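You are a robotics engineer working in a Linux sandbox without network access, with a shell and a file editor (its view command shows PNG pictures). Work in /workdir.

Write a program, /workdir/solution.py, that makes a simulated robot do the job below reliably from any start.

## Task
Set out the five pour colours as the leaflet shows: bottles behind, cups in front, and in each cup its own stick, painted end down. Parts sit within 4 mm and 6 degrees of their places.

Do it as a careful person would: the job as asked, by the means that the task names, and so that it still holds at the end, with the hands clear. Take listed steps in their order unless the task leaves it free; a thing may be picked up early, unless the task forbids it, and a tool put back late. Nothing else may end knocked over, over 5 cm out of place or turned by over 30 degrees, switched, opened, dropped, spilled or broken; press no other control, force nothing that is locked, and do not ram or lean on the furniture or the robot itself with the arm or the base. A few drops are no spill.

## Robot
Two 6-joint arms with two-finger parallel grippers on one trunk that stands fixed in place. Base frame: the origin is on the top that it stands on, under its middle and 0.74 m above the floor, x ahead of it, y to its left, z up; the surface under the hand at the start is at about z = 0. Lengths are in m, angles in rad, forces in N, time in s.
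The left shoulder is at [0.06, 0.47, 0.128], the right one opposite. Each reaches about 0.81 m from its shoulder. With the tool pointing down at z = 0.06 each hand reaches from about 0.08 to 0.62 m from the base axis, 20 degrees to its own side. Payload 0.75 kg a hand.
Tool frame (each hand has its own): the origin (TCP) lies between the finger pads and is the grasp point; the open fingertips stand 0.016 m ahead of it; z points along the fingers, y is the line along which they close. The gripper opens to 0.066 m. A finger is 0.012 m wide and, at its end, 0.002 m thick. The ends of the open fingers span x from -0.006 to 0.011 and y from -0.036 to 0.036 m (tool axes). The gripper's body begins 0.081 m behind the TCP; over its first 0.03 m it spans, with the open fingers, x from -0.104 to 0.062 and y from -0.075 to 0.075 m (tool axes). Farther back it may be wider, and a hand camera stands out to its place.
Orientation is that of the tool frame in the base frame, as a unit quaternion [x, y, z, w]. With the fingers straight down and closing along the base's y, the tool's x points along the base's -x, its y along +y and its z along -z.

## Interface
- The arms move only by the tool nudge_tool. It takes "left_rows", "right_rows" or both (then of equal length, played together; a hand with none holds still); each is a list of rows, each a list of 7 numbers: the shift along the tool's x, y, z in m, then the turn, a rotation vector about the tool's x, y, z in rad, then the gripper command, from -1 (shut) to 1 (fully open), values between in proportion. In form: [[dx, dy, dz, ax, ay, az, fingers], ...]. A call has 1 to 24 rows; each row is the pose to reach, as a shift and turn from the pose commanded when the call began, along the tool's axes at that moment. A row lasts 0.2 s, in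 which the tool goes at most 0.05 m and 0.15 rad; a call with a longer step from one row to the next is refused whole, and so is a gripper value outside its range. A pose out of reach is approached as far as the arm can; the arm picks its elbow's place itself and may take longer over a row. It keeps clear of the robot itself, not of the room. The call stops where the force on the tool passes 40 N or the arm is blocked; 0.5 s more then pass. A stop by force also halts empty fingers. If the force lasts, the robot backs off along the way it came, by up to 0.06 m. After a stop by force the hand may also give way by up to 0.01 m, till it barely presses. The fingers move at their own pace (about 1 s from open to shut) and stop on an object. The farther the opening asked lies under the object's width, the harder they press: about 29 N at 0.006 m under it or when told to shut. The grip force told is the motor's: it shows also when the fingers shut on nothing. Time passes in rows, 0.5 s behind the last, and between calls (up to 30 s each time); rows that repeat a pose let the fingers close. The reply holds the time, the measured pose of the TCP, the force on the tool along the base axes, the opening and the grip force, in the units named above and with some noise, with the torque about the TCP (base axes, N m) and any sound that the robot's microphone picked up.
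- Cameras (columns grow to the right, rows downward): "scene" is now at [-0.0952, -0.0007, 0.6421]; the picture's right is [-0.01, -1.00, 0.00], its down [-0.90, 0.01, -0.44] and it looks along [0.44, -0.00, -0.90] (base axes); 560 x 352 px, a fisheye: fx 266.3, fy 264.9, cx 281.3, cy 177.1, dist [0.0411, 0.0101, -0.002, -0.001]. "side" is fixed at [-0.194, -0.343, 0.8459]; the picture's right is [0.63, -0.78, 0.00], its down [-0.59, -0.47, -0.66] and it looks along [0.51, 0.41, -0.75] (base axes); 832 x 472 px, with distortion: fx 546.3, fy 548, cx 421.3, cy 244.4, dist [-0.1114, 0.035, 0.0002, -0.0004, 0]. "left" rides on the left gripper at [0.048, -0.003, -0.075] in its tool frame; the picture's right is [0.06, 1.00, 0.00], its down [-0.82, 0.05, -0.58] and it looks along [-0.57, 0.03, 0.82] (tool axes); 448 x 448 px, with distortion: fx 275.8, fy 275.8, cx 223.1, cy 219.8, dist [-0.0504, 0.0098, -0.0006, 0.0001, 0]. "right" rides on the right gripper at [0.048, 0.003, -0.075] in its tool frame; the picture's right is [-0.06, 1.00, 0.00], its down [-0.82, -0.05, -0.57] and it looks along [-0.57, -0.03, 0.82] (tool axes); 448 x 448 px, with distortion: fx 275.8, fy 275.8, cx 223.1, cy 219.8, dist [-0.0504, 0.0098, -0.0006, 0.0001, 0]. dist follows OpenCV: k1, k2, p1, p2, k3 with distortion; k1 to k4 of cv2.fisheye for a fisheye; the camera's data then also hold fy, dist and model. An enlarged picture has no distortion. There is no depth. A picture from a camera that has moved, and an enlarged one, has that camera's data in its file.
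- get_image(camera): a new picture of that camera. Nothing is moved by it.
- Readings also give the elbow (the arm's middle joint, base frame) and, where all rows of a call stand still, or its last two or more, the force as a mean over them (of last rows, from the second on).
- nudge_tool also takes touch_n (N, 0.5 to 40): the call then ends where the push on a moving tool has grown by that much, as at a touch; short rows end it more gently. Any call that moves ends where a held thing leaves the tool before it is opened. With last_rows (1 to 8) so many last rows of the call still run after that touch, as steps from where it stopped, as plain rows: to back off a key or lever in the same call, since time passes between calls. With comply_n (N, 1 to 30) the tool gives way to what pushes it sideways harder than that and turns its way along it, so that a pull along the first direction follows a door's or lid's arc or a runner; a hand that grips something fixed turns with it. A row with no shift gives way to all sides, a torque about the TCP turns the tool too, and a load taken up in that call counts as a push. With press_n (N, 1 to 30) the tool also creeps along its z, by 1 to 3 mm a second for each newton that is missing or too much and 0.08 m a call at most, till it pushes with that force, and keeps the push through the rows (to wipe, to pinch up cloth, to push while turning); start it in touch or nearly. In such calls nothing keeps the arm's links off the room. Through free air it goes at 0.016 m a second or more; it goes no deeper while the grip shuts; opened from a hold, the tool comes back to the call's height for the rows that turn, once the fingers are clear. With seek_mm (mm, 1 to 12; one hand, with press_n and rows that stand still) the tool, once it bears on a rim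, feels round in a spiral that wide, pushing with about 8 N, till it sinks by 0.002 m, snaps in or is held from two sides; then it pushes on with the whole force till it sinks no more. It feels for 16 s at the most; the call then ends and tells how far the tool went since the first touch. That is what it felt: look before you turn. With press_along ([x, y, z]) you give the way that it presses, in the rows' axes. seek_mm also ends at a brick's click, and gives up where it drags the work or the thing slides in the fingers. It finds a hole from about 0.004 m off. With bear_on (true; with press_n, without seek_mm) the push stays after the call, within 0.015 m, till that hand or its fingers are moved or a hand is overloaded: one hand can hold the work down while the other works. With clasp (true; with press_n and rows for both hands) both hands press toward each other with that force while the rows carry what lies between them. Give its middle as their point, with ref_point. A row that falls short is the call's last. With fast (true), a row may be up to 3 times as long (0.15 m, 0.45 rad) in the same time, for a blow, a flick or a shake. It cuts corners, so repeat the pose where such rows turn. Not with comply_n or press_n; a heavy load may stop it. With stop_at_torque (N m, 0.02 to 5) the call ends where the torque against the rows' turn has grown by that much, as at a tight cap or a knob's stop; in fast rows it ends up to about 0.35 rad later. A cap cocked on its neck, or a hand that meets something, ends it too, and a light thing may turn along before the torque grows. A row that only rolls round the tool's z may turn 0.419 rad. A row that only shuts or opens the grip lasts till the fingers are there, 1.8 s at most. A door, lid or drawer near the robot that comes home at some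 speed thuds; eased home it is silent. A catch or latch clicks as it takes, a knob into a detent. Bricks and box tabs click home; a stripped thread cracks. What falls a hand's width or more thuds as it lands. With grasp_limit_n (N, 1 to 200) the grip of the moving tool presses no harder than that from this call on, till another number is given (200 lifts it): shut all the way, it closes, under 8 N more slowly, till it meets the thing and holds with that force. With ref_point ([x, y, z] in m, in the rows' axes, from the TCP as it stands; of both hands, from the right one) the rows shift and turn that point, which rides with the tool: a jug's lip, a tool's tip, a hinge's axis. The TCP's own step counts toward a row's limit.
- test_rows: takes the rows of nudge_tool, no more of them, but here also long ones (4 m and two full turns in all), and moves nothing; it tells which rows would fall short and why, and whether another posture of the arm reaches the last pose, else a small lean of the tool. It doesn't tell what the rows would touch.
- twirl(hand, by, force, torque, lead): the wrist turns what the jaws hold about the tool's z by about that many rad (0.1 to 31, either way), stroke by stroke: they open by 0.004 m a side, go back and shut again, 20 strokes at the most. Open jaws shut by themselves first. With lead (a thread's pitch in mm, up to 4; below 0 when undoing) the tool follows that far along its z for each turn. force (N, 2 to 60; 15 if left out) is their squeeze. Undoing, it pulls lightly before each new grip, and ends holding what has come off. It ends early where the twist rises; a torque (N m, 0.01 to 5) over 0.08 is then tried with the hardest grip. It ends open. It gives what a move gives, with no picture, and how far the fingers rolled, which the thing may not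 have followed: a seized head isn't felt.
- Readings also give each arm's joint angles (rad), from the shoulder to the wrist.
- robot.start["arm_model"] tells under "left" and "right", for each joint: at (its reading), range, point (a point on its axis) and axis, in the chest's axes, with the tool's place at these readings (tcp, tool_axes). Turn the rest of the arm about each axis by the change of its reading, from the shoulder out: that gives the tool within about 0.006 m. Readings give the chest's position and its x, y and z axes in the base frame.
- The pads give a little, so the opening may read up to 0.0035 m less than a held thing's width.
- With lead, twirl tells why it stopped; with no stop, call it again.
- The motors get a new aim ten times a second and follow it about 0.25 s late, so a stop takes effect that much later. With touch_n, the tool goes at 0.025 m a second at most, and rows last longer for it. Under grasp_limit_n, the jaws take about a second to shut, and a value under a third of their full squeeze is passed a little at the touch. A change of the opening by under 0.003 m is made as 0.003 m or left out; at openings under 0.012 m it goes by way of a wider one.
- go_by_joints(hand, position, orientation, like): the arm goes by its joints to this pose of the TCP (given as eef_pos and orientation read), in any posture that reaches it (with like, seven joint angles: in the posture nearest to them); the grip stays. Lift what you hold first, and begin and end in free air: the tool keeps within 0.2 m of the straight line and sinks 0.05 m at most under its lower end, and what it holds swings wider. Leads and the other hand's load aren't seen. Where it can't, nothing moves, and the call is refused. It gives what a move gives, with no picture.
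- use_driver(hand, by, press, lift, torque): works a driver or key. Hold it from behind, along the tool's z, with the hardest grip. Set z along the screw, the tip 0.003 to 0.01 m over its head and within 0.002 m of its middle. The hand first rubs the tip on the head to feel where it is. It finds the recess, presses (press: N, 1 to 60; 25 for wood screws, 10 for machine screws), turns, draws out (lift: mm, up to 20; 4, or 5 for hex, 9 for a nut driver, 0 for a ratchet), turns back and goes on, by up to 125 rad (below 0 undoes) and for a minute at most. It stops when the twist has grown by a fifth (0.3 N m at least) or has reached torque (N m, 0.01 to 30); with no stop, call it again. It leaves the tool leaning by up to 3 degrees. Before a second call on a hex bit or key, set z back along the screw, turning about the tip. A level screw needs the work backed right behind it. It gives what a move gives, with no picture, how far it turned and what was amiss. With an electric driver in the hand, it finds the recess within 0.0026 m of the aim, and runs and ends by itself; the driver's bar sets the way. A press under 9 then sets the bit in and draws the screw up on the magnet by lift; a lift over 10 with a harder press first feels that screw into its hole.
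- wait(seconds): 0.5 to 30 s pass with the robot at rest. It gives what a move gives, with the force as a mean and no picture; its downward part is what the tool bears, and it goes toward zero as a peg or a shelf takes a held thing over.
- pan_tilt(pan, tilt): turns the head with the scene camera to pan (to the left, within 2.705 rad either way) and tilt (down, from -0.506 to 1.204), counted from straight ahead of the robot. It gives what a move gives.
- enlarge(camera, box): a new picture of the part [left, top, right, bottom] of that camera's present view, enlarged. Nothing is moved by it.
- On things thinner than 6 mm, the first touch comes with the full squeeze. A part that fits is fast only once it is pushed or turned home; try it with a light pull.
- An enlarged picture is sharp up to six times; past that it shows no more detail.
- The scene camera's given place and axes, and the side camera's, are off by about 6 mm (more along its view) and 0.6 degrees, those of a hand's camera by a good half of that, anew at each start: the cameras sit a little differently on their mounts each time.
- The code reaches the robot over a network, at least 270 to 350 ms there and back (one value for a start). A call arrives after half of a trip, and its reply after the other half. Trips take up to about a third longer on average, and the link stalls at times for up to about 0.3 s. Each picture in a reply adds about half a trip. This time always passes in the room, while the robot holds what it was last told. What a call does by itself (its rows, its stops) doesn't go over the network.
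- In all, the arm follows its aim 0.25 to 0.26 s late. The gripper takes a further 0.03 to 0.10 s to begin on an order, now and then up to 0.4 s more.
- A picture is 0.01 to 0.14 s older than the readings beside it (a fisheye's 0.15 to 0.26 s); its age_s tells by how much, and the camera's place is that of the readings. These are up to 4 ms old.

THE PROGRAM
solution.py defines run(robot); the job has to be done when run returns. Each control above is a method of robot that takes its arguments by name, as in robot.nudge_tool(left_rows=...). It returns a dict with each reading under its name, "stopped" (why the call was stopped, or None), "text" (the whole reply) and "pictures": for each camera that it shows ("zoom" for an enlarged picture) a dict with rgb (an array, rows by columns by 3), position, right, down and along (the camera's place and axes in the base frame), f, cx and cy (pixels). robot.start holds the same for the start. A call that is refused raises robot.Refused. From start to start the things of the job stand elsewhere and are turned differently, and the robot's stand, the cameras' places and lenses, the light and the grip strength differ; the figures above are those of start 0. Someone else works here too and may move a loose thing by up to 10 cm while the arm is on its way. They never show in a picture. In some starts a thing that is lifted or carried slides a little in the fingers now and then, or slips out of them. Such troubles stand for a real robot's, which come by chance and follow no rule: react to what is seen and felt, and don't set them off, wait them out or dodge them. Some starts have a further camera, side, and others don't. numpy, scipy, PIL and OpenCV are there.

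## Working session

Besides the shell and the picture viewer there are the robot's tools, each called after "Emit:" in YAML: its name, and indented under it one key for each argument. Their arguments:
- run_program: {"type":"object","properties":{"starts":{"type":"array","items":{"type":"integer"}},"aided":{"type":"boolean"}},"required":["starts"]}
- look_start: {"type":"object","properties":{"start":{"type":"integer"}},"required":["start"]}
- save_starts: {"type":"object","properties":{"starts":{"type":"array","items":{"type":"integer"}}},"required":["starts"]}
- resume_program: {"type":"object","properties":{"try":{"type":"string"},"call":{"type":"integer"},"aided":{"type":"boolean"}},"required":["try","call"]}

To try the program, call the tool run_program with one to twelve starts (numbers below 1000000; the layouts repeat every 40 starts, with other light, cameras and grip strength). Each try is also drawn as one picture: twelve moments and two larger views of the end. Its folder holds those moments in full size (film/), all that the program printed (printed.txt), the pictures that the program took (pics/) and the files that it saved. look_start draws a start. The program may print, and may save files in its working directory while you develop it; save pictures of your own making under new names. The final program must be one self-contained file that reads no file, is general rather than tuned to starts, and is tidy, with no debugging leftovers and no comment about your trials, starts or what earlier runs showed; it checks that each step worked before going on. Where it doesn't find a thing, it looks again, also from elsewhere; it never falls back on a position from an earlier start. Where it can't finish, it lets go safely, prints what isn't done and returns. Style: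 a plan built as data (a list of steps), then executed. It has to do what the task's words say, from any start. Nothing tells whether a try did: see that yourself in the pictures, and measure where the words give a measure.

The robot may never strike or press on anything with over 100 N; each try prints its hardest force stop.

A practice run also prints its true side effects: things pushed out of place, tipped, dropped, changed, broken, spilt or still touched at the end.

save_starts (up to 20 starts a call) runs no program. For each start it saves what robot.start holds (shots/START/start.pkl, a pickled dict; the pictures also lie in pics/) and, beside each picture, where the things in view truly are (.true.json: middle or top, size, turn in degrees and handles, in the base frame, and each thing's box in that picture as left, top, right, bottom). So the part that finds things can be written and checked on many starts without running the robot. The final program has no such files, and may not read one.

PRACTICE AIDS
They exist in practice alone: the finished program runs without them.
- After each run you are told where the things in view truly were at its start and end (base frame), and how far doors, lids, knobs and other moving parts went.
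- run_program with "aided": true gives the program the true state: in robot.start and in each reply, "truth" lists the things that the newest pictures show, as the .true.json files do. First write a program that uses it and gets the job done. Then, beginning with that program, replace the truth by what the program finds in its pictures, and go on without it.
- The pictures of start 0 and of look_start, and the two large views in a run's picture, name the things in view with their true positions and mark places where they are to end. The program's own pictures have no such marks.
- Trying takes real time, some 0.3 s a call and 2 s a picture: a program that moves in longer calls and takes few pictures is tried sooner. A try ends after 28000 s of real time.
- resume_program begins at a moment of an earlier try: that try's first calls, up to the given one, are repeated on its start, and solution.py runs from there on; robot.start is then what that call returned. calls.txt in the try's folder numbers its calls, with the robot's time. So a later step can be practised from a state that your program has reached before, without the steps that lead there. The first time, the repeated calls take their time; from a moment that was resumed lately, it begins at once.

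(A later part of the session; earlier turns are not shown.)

```bash
cd /workdir/dev; cat src/60_finding.py
```

```text
# ---------------------------------------------------------------- finding things

HEAD_POSES = [(0.2, 0.92), (0.6, 0.95), (-0.3, 0.95)]
WORK_DEPTH = 0.665
TABLE, TRUNK = box(np.eye(4), [0.3, 0, -0.5], [2, 2, 0.5]), cylinder(np.eye(4), 0, 0.8, 0.05)
BEYOND = box(np.eye(4), [WORK_DEPTH + 0.5, 0, 0], [0.5, 2, 2])
Match = namedtuple("Match", "score thing T view uv")
SURE, LIKELY = 0.55, 0.33


class Head:
    def __init__(self, robot):
        self.robot, self.mount, self.wide = robot, np.eye(4), None

    def view(self, picture):
        return View(picture, camera_pose(picture) @ self.mount, self.wide and self.wide.white)

    def face(self, pan, tilt):
        self.robot.pan_tilt(pan=pan, tilt=tilt)
        self.look()

    def look(self):
        self.wide = self.view(self.robot.get_image(camera="scene")["pictures"]["scene"])
        return self.wide

    def zoom(self, point, radius):
        point = np.asarray(point, float)
        half = int(np.clip(radius * self.wide.f[0] / norm(point - self.wide.eye), 46, self.wide.size.min() / 2 - 2))
        centre = np.clip(self.wide.px(point), half, self.wide.size - 1 - half).astype(int)
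        corners = np.r_[centre - half, centre + half].tolist()
        return self.view(self.robot.enlarge(camera="scene", box=corners)["pictures"]["zoom"])


def flat_poses(xs, ys, yaws):
    x, y, yaw = grid(xs, ys, yaws).T
    return pose(np.c_[x, y, np.zeros_like(x)], about(Z, yaw))


def find_tray(view, around, reach):
    """The tray's pose as that picture has it, within reach of a point; or None."""
    guesses = flat_poses(around[0] + steps(reach[0], 0.005), around[1] + steps(reach[1], 0.005), steps(0.2, 0.025))
    T = best_on_rings(view, guesses, ring_middles())
    fit = fit_outline(view, tray_outline, T, T, [0.01] * 5 + [0.1], reaches=(5, 4, 3, 2, 1.5))
    return fit.T if fit.share > 0.6 else None


def find_card(view):
    """The leaflet's pose, or None."""
    edges = card_outline(None)
    points, across = (np.concatenate([edge[i][::2] for edge in edges]) for i in (0, 2))
    light = cv2.GaussianBlur(view.map("light"), (0, 0), 1.5)
    guesses = flat_poses(np.arange(0.44, 0.72, 0.007), np.arange(-0.2, 0.42, 0.007), steps(0.5, 0.035))
    scores = []
    for part in np.array_split(guesses, 60):
        inside, outside = (view.px(apply(part, points + side * 0.008 * across)) for side in (-1, 1))
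        scores.append((np.clip(sample(light, inside) - sample(light, outside), -0.1, 0.2) * view.holds(outside)).sum(1))
    T = guesses[np.concatenate(scores).argmax()]
    fit = fit_outline(view, card_outline, T, T, [0.02, 0.02, 0.003, 0.005, 0.01, 0.1], reaches=(8, 5, 3, 2))
    return fit.T if fit.share > 0.5 else None


def read_card(view, card):
    """The colours from left to right, or None if the leaflet's pictures do not agree on them."""
    places = np.array([np.linspace(left, right, 5) for left, right in CARD_ROWS])
    uv = view.px(apply(card, on_card(places[:, :, None] + grid(steps(0.004, 0.001), steps(0.004, 0.001)))))
    votes = np.stack([sample(view.paint(colour), uv).mean((0, 2)) for colour in PAINTS], 1)
    columns, colours = linear_sum_assignment(-votes)
    agreed = (votes.argmax(1) == colours) & (votes[columns, colours] > 0.1)
    return [list(PAINTS)[i] for i in colours] if agreed.sum() >= 4 else None


def paint_blobs(view, paint, least):
    """The middles of the largest patches of paint; least is an area in square metres."""
    mask = cv2.morphologyEx((paint > 0.5).astype(np.uint8), cv2.MORPH_OPEN, np.ones((2, 2)))
    _, _, stats, middles = cv2.connectedComponentsWithStats(mask)
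    largest = 1 + np.argsort(-stats[1:, cv2.CC_STAT_AREA])[:8]
    return [middles[i] for i in largest
            if stats[i, cv2.CC_STAT_AREA] > least * view.scale(view.on_level(middles[i], 0.03)) ** 2]


def gaps(thing, T, solids):
    """How far each part of the thing, at each of these poses, is from touching one of the solids."""
    spheres = thing.spheres()
    return distance(apply(T, spheres[:, :3]), solids) - spheres[:, 3]


def climb(score, T):
    """Slides a pose over the table, and turns it unless it is upright, for as long as the score grows."""
    best, turning = score(T), lean_of(T) > 0.2
    for size in (0.006, 0.003, 0.0015):
        for _ in range(6):
            middle = pose(apply(T, Z * 0.04))
            tries = [shifted(T, way * size) for way in (X, -X, Y, -Y)]
            tries += [middle @ pose(R=turn(Z * way * 35 * size)) @ inv(middle) @ T for way in (-1, 1) if turning]
            scores = [score(guess) for guess in tries]
            if max(scores) <= best:
                break
            best, T = max(scores), tries[int(np.argmax(scores))]
    return T


def fallen_poses(view, uv, thing):
    """Groups of like poses in which the thing lies or leans with its paint at that pixel."""
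    for lying, slopes in itertools.product(thing.lying(), ([0], [-0.6, -0.3], [0.3, 0.55], [0.8, 1.1])):
        heading, slope, level = grid(np.arange(24) * np.pi / 12, slopes, PAINT_LEVELS[thing.kind]).T
        R = about(Z, heading) @ about(Y, -slope) @ lying[:3, :3]
        yield from np.split(pose(view.on_level(uv, 0.03) - R[:, :, 2] * level[:, None], R), 6)


def slides(tool, T, reach, step):
    """The poses to which a thing may have slid and swung from T between the fingers."""
    x, z, pitch = grid(steps(0.75 * reach, step), steps(reach, step), steps(20 * reach, 20 * step)).T
    return tool @ pose(np.c_[x, 0 * x, z], about(Y, pitch)) @ inv(tool) @ T


def vessel_in_hand(view, thing, tool, hold, hands):
    """The best fit of a held bottle or cup in the hand's picture: as it was, slid a little, or slid far."""
    def near(T, reach, step, span):
        return snap(view, thing.outline, slides(tool, T, reach, step), hands + thing.own_blockers(T), span)

    def refit(T, reaches=(3, 2, 1.5)):
        spread = [0.004, 0.0006, 0.004, 0.006, 0.08, 0.006]
        return fit_outline(view, thing.outline, T, tool, spread, hands + thing.own_blockers(T), reaches)

    drop, pitch = grid(np.arange(0, 0.055, 0.004), steps(0.8, 0.1)).T
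    far, mask = tool @ pose(R=about(Y, pitch)) @ hold @ pose(-np.outer(drop, Z)), 1 - view.map("robot")
    rough = refit(max(far, key=lambda T: likeness(view, thing, T, mask)[0]), (12, 8, 5))
    fit = refit(near(tool @ hold, 0.002, 0.0005, 1))
    for rival in refit(near(near(tool @ hold, 0.012, 0.0012, 2), 0.002, 0.0005, 1)), refit(rough.T, (5, 3, 2, 1.5)):
        fit = rival if rival.share > fit.share + 0.05 and rival.matched > fit.matched else fit
    return fit


def stick_in_hand(view, stick, tool, hold, hands):
    """The best fit of a held stick in the head's picture, which may be some millimetres off the arm's reckoning."""
    def refit(T):
        shifts = grid(steps(0.0035, 0.0005), steps(0.0035, 0.0005), [0]) @ view.T[:3, :3].T
        T = snap(view, stick.outline, shifted(T, shifts), hands, 1)
        return fit_outline(view, stick.outline, T, tool, [0.002, 0.002, 0.002, 0.015, 0.04, 0.015], hands)

    def slid(T):
        return refit(snap(view, stick.outline, slides(tool, T, 0.016, 0.0013), hands, 2))

    def match(T):
        return likeness(view, stick, T, mask)[0] * bareness(view, stick, T, mask)

    drop, pitch = grid([-0.008, 0, 0.008], steps(0.9, 0.06)).T
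    far, mask = tool @ pose(R=about(Y, pitch)) @ hold @ pose(-np.outer(drop, Z)), uncovered(view, hands, tool[:3, 3])
    fit = refit(tool @ hold)
    for rival in slid(tool @ hold), slid(max(far, key=match)):
        fit = rival if rival.merit > fit.merit + 4 else fit
    return fit


class Scene:
    """What has been seen of the table, in axes in which it is level; a thing's T is None while held or lost."""

    def __init__(self, head):
        self.head = head
        self.things = {(kind, colour): Thing(kind, colour) for kind in PAINT_LEVELS for colour in PAINTS}
        self.tray = self.rack = self.card = self.order = None

    def loose_solids(self, *without):
        return [solid for thing in self.things.values() if thing.T is not None and thing not in without
                for solid in thing.solids()]

    def solids(self, *without, hollow=False):
        solids = [TABLE, TRUNK, BEYOND] + self.loose_solids(*without)
        solids += [] if self.tray is None else tray_solids(self.tray, hollow)
        solids += [] if self.card is None else card_solids(self.card)
        return solids + ([] if self.rack is None else [box(self.rack, Z * RACK_TOP / 2, [*RACK_HALF, RACK_TOP / 2])])

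    def floor(self, spot):
        on_tray = (abs(apply(inv(self.tray), spot)[:2]) < BOARD_HALF).all()
        return spot * [1, 1, 0] + Z * BOARD_TOP * on_tray

    def lost(self):
        return [thing for thing in self.things.values() if thing.T is None]

    def survey(self):
        for pan, tilt in HEAD_POSES:
            self.head.face(pan, tilt)
            if self.tray is None:
                self.level()
            if self.tray is not None:
                if self.order is None:
                    self.read_leaflet()
                self.search(self.sweep(), (0.5, 0.4, LIKELY), fallen=False)
            if self.order and not self.lost():
                break
        if self.order is None:
            raise Trouble("the tray or the leaflet was not found")

    def place_rack(self):
        """The rack is taken to be under the sticks that stand in it."""
        feet = np.array([thing.T[:3, 3] for thing in self.things.values()
                         if thing.kind == "stick" and thing.T is not None and lean_of(thing.T) < 0.2])
        if len(feet):
            row = feet[norm((feet - feet[cdist(feet, feet).sum(1).argmin()]) / [0.02, 0.14, 1]) < 1]
            self.rack = pose((row.min(0) + row.max(0)) / 2 * [1, 1, 0], self.tray[:3, :3])

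    def level(self):
        """Finds the tray, and corrects the head camera's mount so that the tray lies flat on the table."""
        rough = find_tray(self.head.zoom([0.3, 0.1, 0], 0.42), (0.3, 0.1), (0.1, 0.16))
        if rough is not None:
            view = self.head.zoom(rough[:3, 3], 0.24)
            seen = find_tray(view, rough[:3, 3], (0.015, 0.015))
            if seen is not None:
                self.tray = pose(seen[:3, 3] * [1, 1, 0], swing(seen[:3, 2], Z) @ seen[:3, :3])
                self.head.mount = self.head.mount @ inv(view.T) @ self.tray @ inv(seen) @ view.T
                self.head.look()

    def read_leaflet(self):
        card = find_card(self.head.zoom([0.62, 0.1, 0.12], 0.5))
        if card is not None:
            view = self.head.zoom(apply(card, on_card([0, CARD_LENGTH / 2])), 0.24)
            self.card = fit_outline(view, card_outline, card, card, [0.005] * 5 + [0.02], reaches=(5, 3, 2)).T
            self.order = read_card(view, self.card)

    def unexplained(self, view, colour):
        """Marks the pixels in which no known thing of that colour is."""
        known = [solid for thing in self.things.values() if thing.colour == colour and thing.T is not None
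                 for solid in thing.solids()]
        return cv2.erode(silhouettes(view, known), np.ones((3, 3)))

    def matches(self, view, colour, fallen):
        """For each patch of that paint which no known thing accounts for, the lost things and poses that may explain it."""
        unexplained = self.unexplained(view, colour)
        paint = view.paint(colour) * unexplained
        for uv, thing in itertools.product(paint_blobs(view, paint, 8e-5), self.lost()):
            spot = view.on_level(uv, 0.04)
            if thing.colour != colour or not (0 < spot[0] < WORK_DEPTH and abs(spot[1]) < 0.75) or self.printed(view, uv):
                continue
            mask = uncovered(view, self.loose_solids(), spot) * unexplained

            def score(T):
                overlap, in_sight = likeness(view, thing, T, mask, paint)
                return overlap * min(in_sight + 0.3, 1) * (0.4 + 0.6 * bareness(view, thing, T, mask))

            for guesses in [self.standing_poses(view, uv, thing), *(fallen_poses(view, uv, thing) if fallen else [])]:
                guess = max(guesses, key=score)
                for T in self.resting_poses(view, thing, climb(score, guess)) if score(guess) > 0.15 else []:
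                    fit = self.refit(view, thing, T)
                    value = np.sqrt(score(fit.T) * fit.matched / (fit.visible + 30)) * self.credibility(thing, fit.T)
                    yield Match(value, thing, fit.T, view, uv)

    def printed(self, view, uv):
        """Whether that pixel shows one of the leaflet's pictures."""
        if self.card is None:
            return False
        corners = on_card([(0.2, 0.035), (-0.2, 0.035), (-0.2, CARD_LENGTH), (0.2, CARD_LENGTH)])
        outline = view.px(apply(self.card, corners)).astype(np.float32)
        return cv2.pointPolygonTest(outline, tuple(map(float, uv)), False) > 0 and view.on_level(uv, 0.07)[0] > self.card[0, 3]

    def standing_poses(self, view, uv, thing):
        feet = [self.floor(view.on_level(uv, z + self.floor(view.on_level(uv, z))[2])) for z in PAINT_LEVELS[thing.kind]]
        return [pose(foot + Z * RACK_FLOOR * (thing.kind == "stick"), self.tray[:3, :3]) for foot in feet]

    def resting_poses(self, view, thing, T):
        """Where along the line of sight the thing comes to rest: on the table, the board, the fittings or the cups."""
        if lean_of(T) < 0.2:
            return [T]
        way = shifted(T, np.outer(np.arange(-0.1, 0.09, 0.001), unit(apply(T, 0.05 * Z) - view.eye)))
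        bottles = [other for other in self.things.values() if other.kind == "bottle"]
        supports = [[TABLE], [TABLE, tray_solids(self.tray)[-1]], self.solids(*self.things.values(), hollow=True),
                    self.solids(*bottles, hollow=True)]
        return way[sorted({(gaps(thing, way, solids).min(1) < 0).argmax() for solids in supports})]

    def credibility(self, thing, T):
        """A thing reaches into nothing and rather rests on the ground; else, unless it is steep, it has both ends borne."""
        gap, along = gaps(thing, T, self.solids(thing, hollow=True)), thing.spheres()[:, 2]
        if thing.kind == "stick" and self.rack is not None and gap[along > 0.012].min() > 0.004:
            return 0.0
        if self.at_rest(thing, T):
            return float(lean_of(T) < 0.2 or gap.min() > -0.005)
        ends = [gap] if lean_of(T) < 0.6 else [gap[along < along.mean()], gap[along > along.mean()]]
        return 0.88 * all(-0.005 < end.min() < 0.006 for end in ends)

    def at_rest(self, thing, T):
        """Whether the thing stands, or lies level, right on the table or the board."""
        height = gaps(thing, T, [TABLE]).min() - self.floor(apply(T, 0.05 * Z))[2]
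        level = abs(lean_of(T) - lean_of(thing.lying()[0])) < 0.06
        return level and abs(height) < 0.005 or lean_of(T) < 0.15 and height < 0.011

    def search(self, views, bars, fallen=True):
        """Accepts the surest matches first, as they explain and hide others; gives those that stay below the last bar."""
        for bar in bars:
            weak = []
            for colour in [colour for colour in PAINTS if any(thing.colour == colour for thing in self.lost())]:
                weak += self.accept([match for view in views for match in self.matches(view, colour, fallen)], bar)
        return weak

    def accept(self, matches, bar):
        """Gives lost things the poses of their best matches above the bar; the matches still open are given back, best first."""
        def is_open(match):
            return match.thing.T is None and sample(self.unexplained(match.view, match.thing.colour), match.uv) > 0.5

        matches = sorted(matches, key=lambda match: -match.score)
        for match in matches:
            if match.score > bar and is_open(match):
                match.thing.T = match.T
        return [match for match in matches if is_open(match)]

    def sweep(self):
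        return [self.head.zoom([0.33, y, 0.03], 0.29) for y in (0.45, 0.1, -0.25)]

    def refit(self, view, thing, T):
        """Fits the thing's outline, moving it only as far as the way it rests allows."""
        frame = pose(T[:3, 3])
        if not self.at_rest(thing, T):
            frame, spread = T @ pose(0.05 * Z), [0.005] * 3 + [0.2, 0.2, 0.1 if thing.kind == "stick" else 0.001]
        elif lean_of(T) > 0.8:
            spread = [0.005, 0.005, 0.0003, 0.005, 0.005, 0.15]
        elif thing.kind == "stick":
            spread = [0.004, 0.004, 0.001, 0.06, 0.02, 0.02]
        else:
            spread = [0.005, 0.005, 0.0015] + [0.008] * 3
        solids = self.solids(thing)[3:] + thing.own_blockers(T)
        return fit_outline(view, thing.outline, T, frame, spread, solids, (5, 3, 2, 1.5))

    def measure(self, view, thing, T, reach):
        """The thing's pose, if the picture shows it within reach of T."""
        solids, middle = self.solids(thing)[3:], pose(Z * 0.07)
        if self.at_rest(thing, T):
            searches = [(grid(steps(reach, 0.001), steps(reach, 0.001), [0], [0], [0], [0]), 0.6)]
        else:
            searches = [(grid(*[steps(size, size / 5)] * 3, *[steps(10 * size, 5 * size)] * 2, [0]), 150 * size)
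                        for size in (reach, reach / 2, reach / 4)]
        for moves, span in searches:
            swings = middle @ pose(R=Rotation.from_rotvec(moves[:, 3:]).as_matrix()) @ inv(middle)
            T = snap(view, thing.outline, shifted(T @ swings, moves[:, :3]), solids + thing.own_blockers(T), span)
        fit = self.refit(view, thing, T)
        mask = uncovered(view, self.loose_solids(thing), fit.T[:3, 3])
        agrees = likeness(view, thing, fit.T, mask)[0] > 0.15 and bareness(view, thing, fit.T, mask) > 0.3
        return fit.T if fit.share > 0.35 and agrees else None

    def in_cup(self, stick):
        cup = self.things["cup", stick.colour].T
        return stick.kind == "stick" and cup is not None and norm((stick.T - cup)[:2, 3]) < CUP_FOOT_R

    def measure_in_cup(self, stick, cup=None):
        """The stick's pose, if the head sees it lean on the rim of its own cup or that one; to the left is tried first."""
        cup = cup or self.things["cup", stick.colour]
        view = self.head.zoom(apply(cup.T, Z * 0.07), 0.2)
        rim = fit_outline(view, cup.outline, cup.T, cup.T, [0.002] * 3 + [0.001] * 3, tray_solids(self.tray))
        foot, solids, fits = pose(rim.T[:3, 3], self.tray[:3, :3]), cup.solids()[:1], []
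        heading, aside, lean = grid(steps(0.18, 0.03), steps(0.06, 0.03), STICK_LEAN + 0.03 + steps(0.06, 0.02)).T
        guesses = pose(R=about(Z, heading)) @ pose(STICK_REST, about(Y, aside)) @ pose(-STICK_REST) @ leaning_stick(lean)
        for sector in np.radians([0, *np.outer(np.arange(20, 181, 20), [1, -1]).ravel()]):
            T = snap(view, stick.outline, foot @ pose(R=about(Z, sector)) @ guesses, solids, 1)
            fit = fit_outline(view, stick.outline, T, T, [0.002] * 3 + [0.02, 0.02, 0.1], solids)
            painted = cup.colour == stick.colour or likeness(view, stick, fit.T, silhouettes(view, solids))[0] > 0.2
            if fit.share > 0.6 and painted and bareness(view, stick, fit.T) > 0.7:
                fits.append(fit)
                if not sector:
                    break
        return shifted(max(fits, key=lambda fit: fit.share).T, (cup.T - rim.T)[:3, 3]) if fits else None

    def search_cups(self):
        for stick, colour in itertools.product(self.lost(), PAINTS):
            cup = self.things["cup", colour]
            if stick.kind == "stick" and stick.T is None and cup.T is not None and lean_of(cup.T) < 0.2:
                stick.T = self.measure_in_cup(stick, cup)

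    def absent(self, view, thing, hands):
        """Whether the picture shows the thing's place clearly, but not the thing."""
        mask = uncovered(view, self.loose_solids(thing) + hands, apply(thing.T, Z * 0.04))
        overlap, in_sight = likeness(view, thing, thing.T, mask)
        return in_sight > 0.6 and overlap < 0.2

    def review(self, hands):
        """Looks whether everything is still where it was; gives the things that are not, found anew or lost."""
        wide, moved = self.head.look(), []
        for thing in self.things.values():
            if thing.T is not None and not self.in_cup(thing) and self.absent(wide, thing, hands):
                view = self.head.zoom(apply(thing.T, Z * 0.04), 0.19)
                if self.absent(view, thing, hands):
                    thing.T = None
                    self.search([view], [SURE])
                    moved.append(thing)
        return moved
```

```bash
cd /workdir/dev; cat src/70_planning.py
```

```text
# ---------------------------------------------------------------- planning grasps and routes

# How a thing is handled: at what heights, how slanted, how turned and how deep in the fingers it may be gripped,
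# from how far the hand closes in, how wide it opens to take and to leave it, how wide the grip and how hard;
# and, for a thing too flat to be aimed at, from what height the fingertips feel their way down to it.
Handling = namedtuple("Handling", "heights tilts spin depth approach take leave width squeeze hover", defaults=[0])
STANDING = {
    "bottle": Handling([0.062], (0, 10, 20, 30, 40, 50, 60, 75), 0, 0, 0.065, 0.056, 0.048, 0.031, 16),
    "cup": Handling([0.058], (0, 10, 20, 30, 45, 60), 0, 0, 0.05, 0.066, 0.066, 0.051, 7),
    "stick": Handling([0.098], (0, 15, -15, 30, -30, 45, -45, 55, -55), 90, 0.006, 0.05, 0.026, 0.03, 0.002, 20),
}
STEEP = np.outer([45, 55, 65, 78, 90, 105, 125], [1, -1]).ravel()
LYING = {
    "bottle": Handling([0.06, 0.072, 0.045, 0.025], STEEP, 0, 0.009, 0.065, 0.043, 0.047, 0.031, 16),
    "cup": Handling([0.056, 0.04], STEEP, 0, 0.004, 0.05, 0.066, 0.066, 0.049, 7),
    "stick": Handling([0.088, 0.102, 0.07, 0.05, 0.03, 0.012], STEEP, 0, 0.015, 0.05, 0.027, 0.027, 0.013, 20, 0.009),
}
ON_EDGE = STANDING["stick"]._replace(heights=LYING["stick"].heights, tilts=STEEP, depth=0.0125)
GIVING = STANDING["stick"]._replace(heights=[0.054], tilts=(62, -62, 70, -70))
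TAKING = STANDING["stick"]._replace(heights=[0.104])
DRAGGING = LYING["stick"]._replace(take=0)

# Where a thing is to stand, and the shift from there to where it hovers before it is set down.
Goal = namedtuple("Goal", "T way_in")
Choice = namedtuple("Choice", "cost arm grasp how", defaults=[None] * 3)
FAIR_COST, CRAMPED_COST = {"bottle": 1.2, "cup": 1.2, "stick": 3.2}, 18


def cheapest(choices):
    return min(choices, key=lambda choice: choice.cost, default=Choice(np.inf))


def handling(thing, T):
    if lean_of(T) < 0.8:
        return STANDING[thing.kind]
    return ON_EDGE if thing.kind == "stick" and abs(T[2, 1]) > abs(T[2, 0]) else LYING[thing.kind]


def grasps_of(how):
    """Each grasp as the tool's pose in the thing's axes, with what it costs; a positive tilt lowers the hand's camera."""
    for height, tilt in itertools.product(how.heights, np.radians(how.tilts)):
        R = about(Z, np.radians(how.spin)) @ DOWN @ about(Y, -tilt)
        grasp = pose(Z * height - X * np.sign(tilt) * how.hover, R) @ pose([-PAD_X, 0, -how.depth])
        yield grasp, 1.5 * tilt ** 2 + 30 * abs(height - how.heights[0])


def centred(hold):
    """A thing's pose in tool axes, with its axis brought into the plane midway between the fingers."""
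    axis = hold[:3, 2]
    return pose(hold[:3, 3] * [1, 0, 1], swing(axis, unit(axis * [1, 0, 1])) @ hold[:3, :3])


def spins(kind):
    """The turns about its own axis that leave a thing as it was."""
    count = 2 if kind == "stick" else 36
    return pose(R=about(Z, np.arange(count) * 2 * np.pi / count))


def lift_of(thing, T):
    """The shift that takes a thing clear of what it stands in."""
    on_tray = T[2, 3] > BOARD_TOP - 0.003
    if thing.kind == "stick":
        return Z * (0.08 if on_tray else 0.045)
    return Z * (0.045 if on_tray or lean_of(T) > 0.8 else 0.025)


def station_costs(arm, tools, approach, way_in, opening, solids):
    """What it costs to have the hand at each of these poses, coming along its axis and leaving by way_in."""
    way = [tools @ pose(-Z * approach * share) for share in (0, 0.5, 1)] + [shifted(tools, way_in)]
    q = arm.joints_for(np.stack(way, 1))
    room, costs = leeway(q).min(1), np.full(len(tools), np.inf)
    near = room > -0.06
    if near.any():
        gap = arm.clearance(q[near], hand_spheres(opening), solids).min(1)
        strain = np.interp(room[near], [-0.06, 0.03, 0.3], [4, 0.27, 0]) + abs(q[near, 0]) @ [0, 0, 0, 0.08, 0, 0.1]
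        failures = sum(np.exp(-(norm((q[near] - mishap) * JOINT_LEVERS).min(1) / 0.06) ** 2) for mishap in arm.mishaps)
        strain += failures / 2 + failures ** 3 / 4
        costs[near] = np.where(gap > 0, strain + 0.02 / np.clip(gap, 1e-3, 0.025) - 0.8, np.inf)
    return costs


def station(arm, kind, goal, grasp, opening, solids):
    """The best way round the thing's axis for this grasp at that goal."""
    grasps = spins(kind) @ grasp
    costs = station_costs(arm, goal.T @ grasps, STANDING[kind].approach, goal.way_in, opening, solids)
    return Choice(costs.min(), arm, grasps[costs.argmin()])


def beside(T, solids):
    """The solids that rise above a thing lying at T."""
    return [solid for solid in solids if solid.T[2, 3] + solid.half[2] > T[2, 3] + 0.004]


def for_sinking(T, how, solids):
    """Where the hand is to sink from its hover, what stands beside the thing counts as that much higher."""
    return solids + [solid._replace(T=shifted(solid.T, Z * how.hover)) for solid in beside(T, solids) if how.hover]


def grips(arms, thing, T, how, solids):
    """The arms and grasps that can take the thing from T, cheapest first."""
    choices, solids = [], for_sinking(T, how, solids)
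    for arm, (grasp, cost) in itertools.product(arms, grasps_of(how)):
        choice = station(arm, thing.kind, Goal(T, lift_of(thing, T)), grasp, how.take, solids)
        if choice.cost < np.inf:
            choices.append(choice._replace(cost=choice.cost + cost, how=how))
    return sorted(choices, key=lambda choice: choice.cost)


def transfer(choices, thing, goal, solids):
    """The best of these grips with which to leave the thing at the goal."""
    best = Choice(np.inf)
    for choice in choices:
        if choice.cost < best.cost:
            cost = choice.cost + station(choice.arm, thing.kind, goal, choice.grasp, choice.how.leave, solids).cost
            best = cheapest([best, choice._replace(cost=cost)])
    return best


def dragging(arms, stick, solids):
    """How shut fingertips on a lying stick's middle can slide it into the open: their choice and the shift."""
    how, shifts = DRAGGING, np.concatenate([circle(0, reach, 16) for reach in (0.015, 0.03, 0.06)])
    room = gaps(stick, shifted(stick.T, np.linspace(0 * shifts, shifts, 7)), beside(stick.T, solids)).min(-1)
    gains = (np.minimum(room[-1], 0.035) - room[0] - 0.05 * norm(shifts)) * (room.min(0) > room[0] - 0.002)
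    heading, tilt, roll = grid(np.arange(12) * np.pi / 6, [0, 0.35, 0.6], np.arange(8) * np.pi / 4).T
    middle = apply(stick.T, Z * STICK_L / 2) + Z * (how.hover + abs(stick.T[2, 1]) * STICK_W / 2)
    tools = pose(middle, about(Z, heading) @ about(Y, tilt) @ DOWN @ about(Z, roll)) @ pose([-PAD_X, 0, -FINGER_SLICES[0]])
    for i in [i for i in np.argsort(-gains)[:6] if gains[i] > 0.005]:
        costs = [station_costs(arm, tools, how.approach, shifts[i], 0, for_sinking(stick.T, how, solids)) + tilt for arm in arms]
        choice = cheapest(Choice(own.min(), arm, inv(stick.T) @ tools[own.argmin()], how) for arm, own in zip(arms, costs))
        if choice.cost < np.inf:
            return choice, shifts[i]
    return Choice(np.inf), None


def free_spots(thing, near, solids, lying, slope=0):
    """Open places on the table between the arms, easiest first; a thing that is to lie points its top at a shoulder."""
    spots = grid(np.arange(0.11, 0.5, 0.02), np.arange(-0.24, 0.42, 0.02), [0.0])
    gap = distance(spots + 0.011 * Z, [solid for solid in solids if solid.half[2] < 0.4 or solid.radius])
    reach = cdist(spots, np.array(list(SHOULDERS.values())) * [1, 1, 0]).max(1)
    costs = reach + 2 * np.maximum(0.075 - gap, 0) + 0.1 * norm(spots - near)
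    room, chosen = 0.068 if lying else STANDING[thing.kind].width / 2 + 0.02, []
    for i in np.argsort(costs):
        if gap[i] > room and all(norm(spots[i] - spot) > 0.035 for spot in chosen):
            chosen.append(spots[i])
    if not lying:
        return [Goal(pose(spot), 0.02 * Z) for spot in chosen[:8]]
    level = shifted(thing.lying()[0], Z * LYING[thing.kind].hover / 2 - X * 0.05)
    # A stick that is held by its faces is let go aslant, just above the table, so that it ends up flat.
    ways = [level] + [shifted(level @ pose(R=turn(Z * roll)), 0.015 * Z) for roll in (-0.95, 0.95) if thing.kind == "stick"]
    sloping = pose(Z * 0.065 * abs(np.sin(slope)), turn(Y * slope))
    return [Goal(pose(spot, about(Z, np.arctan2(*(shoulder - spot)[1::-1]))) @ sloping @ T, 0.02 * Z)
            for spot in chosen[:8] for shoulder in SHOULDERS.values() for T in ways]


def relay(arms, thing, goal, solids, first_leg):
    """The best first leg to an open place from which the thing can be brought on: standing, or else lying the right way."""
    best = Choice(np.inf), None
    for lying in [True] if thing.kind == "stick" else [False, True]:
        for spot in free_spots(thing, goal.T[:3, 3], solids, lying) if best[0].cost > 8 else []:
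            choice = first_leg(spot)
            onward = Goal(pose(spot.T[:3, 3] * [1, 1, 0]), spot.way_in) if lying and thing.kind != "stick" else goal
            if choice.cost < best[0].cost:
                rest = pose(spot.T[:3, 3] * [1, 1, 0], about(Z, np.arctan2(*spot.T[1::-1, 2]))) @ thing.lying()[0]
                rest, how = (rest, LYING[thing.kind]) if lying else (spot.T, STANDING[thing.kind])
                again = grips(arms, thing, rest, how._replace(heights=how.heights[:1]), solids)
                cost = choice.cost + transfer(again, thing, onward, solids).cost + 0.8
                best = (choice._replace(cost=cost), spot) if cost < best[0].cost else best
            if best[0].cost < (11 if lying else 1.5):
                break
    return best


def meeting(giver, hold, taker, goal, solids):
    """Where the giver is to offer the stick that it has at hold, and the taker's choice of grasp there."""
    how, best = TAKING, (Choice(np.inf), None)
    x, y, z, yaw, lean = grid([0.16, 0.23, 0.3], np.arange(-0.16, 0.1, 0.05), [0.06, 0.1, 0.14],
                              [-0.4, 0, 0.4, np.pi - 0.4, np.pi, np.pi + 0.4], [-0.3, 0, 0.3]).T
    places = pose(np.c_[x, y, z], about(X, lean) @ about(Z, yaw))
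    giving = station_costs(giver, places @ inv(hold), how.approach, 0 * Z, how.leave, solids) + 3 * z + abs(lean) / 3
    giving[distance(places[:, :3, 3], solids) < 0.025] = np.inf
    places, giving = places[giving < np.inf], giving[giving < np.inf]
    spheres = hand_spheres(how.take)
    for either, slant in grasps_of(how) if len(places) else []:
        leaving = station(taker, "stick", goal, either, how.leave, solids).cost + slant / 1.5
        for grasp in spins("stick") @ either:
            gap = (distance(apply(grasp, spheres[:, :3]), gripper_solids(inv(hold), how.leave)) - spheres[:, 3]).min()
            if gap > 0.003 and leaving < best[0].cost:
                costs = giving + station_costs(taker, places @ grasp, how.approach, 0.03 * Z, how.take, solids)
                cost = costs.min() + leaving + 0.02 / min(gap, 0.025) - 0.8
                if cost < best[0].cost:
                    best = Choice(cost, taker, grasp, how), places[costs.argmin()]
    return best


def route(arm, target, solids, margin):
    """Postures between which the arm can go straight by its joints to the target pose, keeping that margin if it can."""
    ends = np.array([arm.q, arm.joints_for(target)])
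    spheres, poses = arm.spheres(), arm.pose_at(ends)
    gaps = arm.clearance(ends, spheres, solids)

    def clear(q):
        allowed = (gaps - 0.002 + 0.25 * cdist(arm.pose_at(q)[:, :3, 3], poses[:, :3, 3])).min(1)
        return arm.clearance(q, spheres, solids) >= np.minimum(allowed, margin)

    sideways = np.r_[[0 * Z], circle(0, 0.06, 8), circle(0, 0.14, 8)]
    detours = np.concatenate([sideways + z * Z for z in (0, 0.025, 0.05, 0.08, 0.12, 0.18)])[1:]
    bends = grid([0], [-0.1, -0.25], [-0.1, 0, 0.15], [-0.3, 0, 0.3], [-0.3, 0], [0])
    vias = np.concatenate([np.r_[arm.joints_for(shifted(T, detours)), q + bends] for T, q in zip(poses, ends)])
    stops = np.r_[ends, vias[(leeway(vias) > 0) & clear(vias)]]
    heights = np.maximum(arm.pose_at(stops)[:, 2, 3] - poses[:, 2, 3].min(), 0)
    costs = 0.02 + cdist(*[stops * JOINT_LEVERS] * 2) * (1 + (4 if arm.load else 0) * (heights[:, None] + heights))
    queue, reached = [(0.0, 0.0, [0])], set()
    while queue:
        _, cost, way = heapq.heappop(queue)
        if way[-1] in reached:
            continue
        leg = joint_line(*stops[([0] + way)[-2:]], 0.015)
        if clear(leg[len(leg) // 8::4]).all() and clear(leg).all():
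            if way[-1] == 1:
                return stops[way]
            reached.add(way[-1])
            for stop, step in enumerate(costs[way[-1]]):
                heapq.heappush(queue, (cost + step + 1.2 * costs[stop, 1], cost + step, way + [stop]))
    if margin < 0.015:
        raise Trouble(f"the {arm.side} arm finds no clear way")
    return route(arm, target, solids, 0.62 * margin)


def viewpoints(arm, aims, tilts, solids, count):
    """Tool poses from which the hand's camera sees these points: the plainest, then others as unlike it as may be."""
    index, tilt, heading, roll = grid(range(len(aims)), tilts, [-0.7, 0, 0.7], [-1.2, 0, 1.2]).T
    aims = np.asarray(aims)[index.astype(int)]
    outward = np.arctan2(*(aims - SHOULDERS[arm.side])[:, 1::-1].T)
    R = about(Z, outward + heading) @ about(Y, -tilt) @ DOWN @ about(Z, roll)
    tools = pose(aims, R) @ pose([0.03, 0, -0.21])
    q = arm.joints_for(tools)
    good = (leeway(q) > 0.1) & (arm.clearance(q, arm.spheres(), solids) > 0.06)
    tools, q, first = tools[good], q[good], (abs(roll) + tilt + abs(heading) + norm(aims - SHOULDERS[arm.side]))[good]
    chosen = [int(first.argmin())] if good.any() else []
    while 0 < len(chosen) < min(count, len(q)):
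        chosen.append(int(cdist(q * JOINT_LEVERS, q[chosen] * JOINT_LEVERS).min(1).argmax()))
    return tools[chosen]


def showings(arm, eye, solids):
    """Tool poses near the present one, nearest first, in which that eye sees the face of the stick in the hand."""
    middle = pose(apply(arm.T @ arm.hold, Z * STICK_L / 2))
    x, y, z, tip, yaw = grid(steps(0.06, 0.06), steps(0.08, 0.08), [0.02, 0.07], steps(0.5, 0.25), steps(1, 0.25)).T
    tools = middle @ pose(np.c_[x, y, z], about(Z, yaw) @ about(Y, tip)) @ inv(middle) @ arm.T
    q, sticks = arm.joints_for(tools), tools @ arm.hold
    facing = abs((unit(eye - sticks[:, :3, 3]) * sticks[:, :3, 0]).sum(1))
    good = np.flatnonzero((facing > 0.45) & (leeway(q) > 0.05) & (arm.clearance(q, arm.spheres(), solids) > 0.025))
    for i in good[np.argsort(norm((q[good] - arm.q) * JOINT_LEVERS))]:
        sight = np.linspace(apply(sticks[i], np.outer([0, 0.03, 0.06], Z)), eye, 80)[2:50]
        if distance(sight, arm.solids(q[i]) + solids).min() > 0.008:
            yield tools[i]
```

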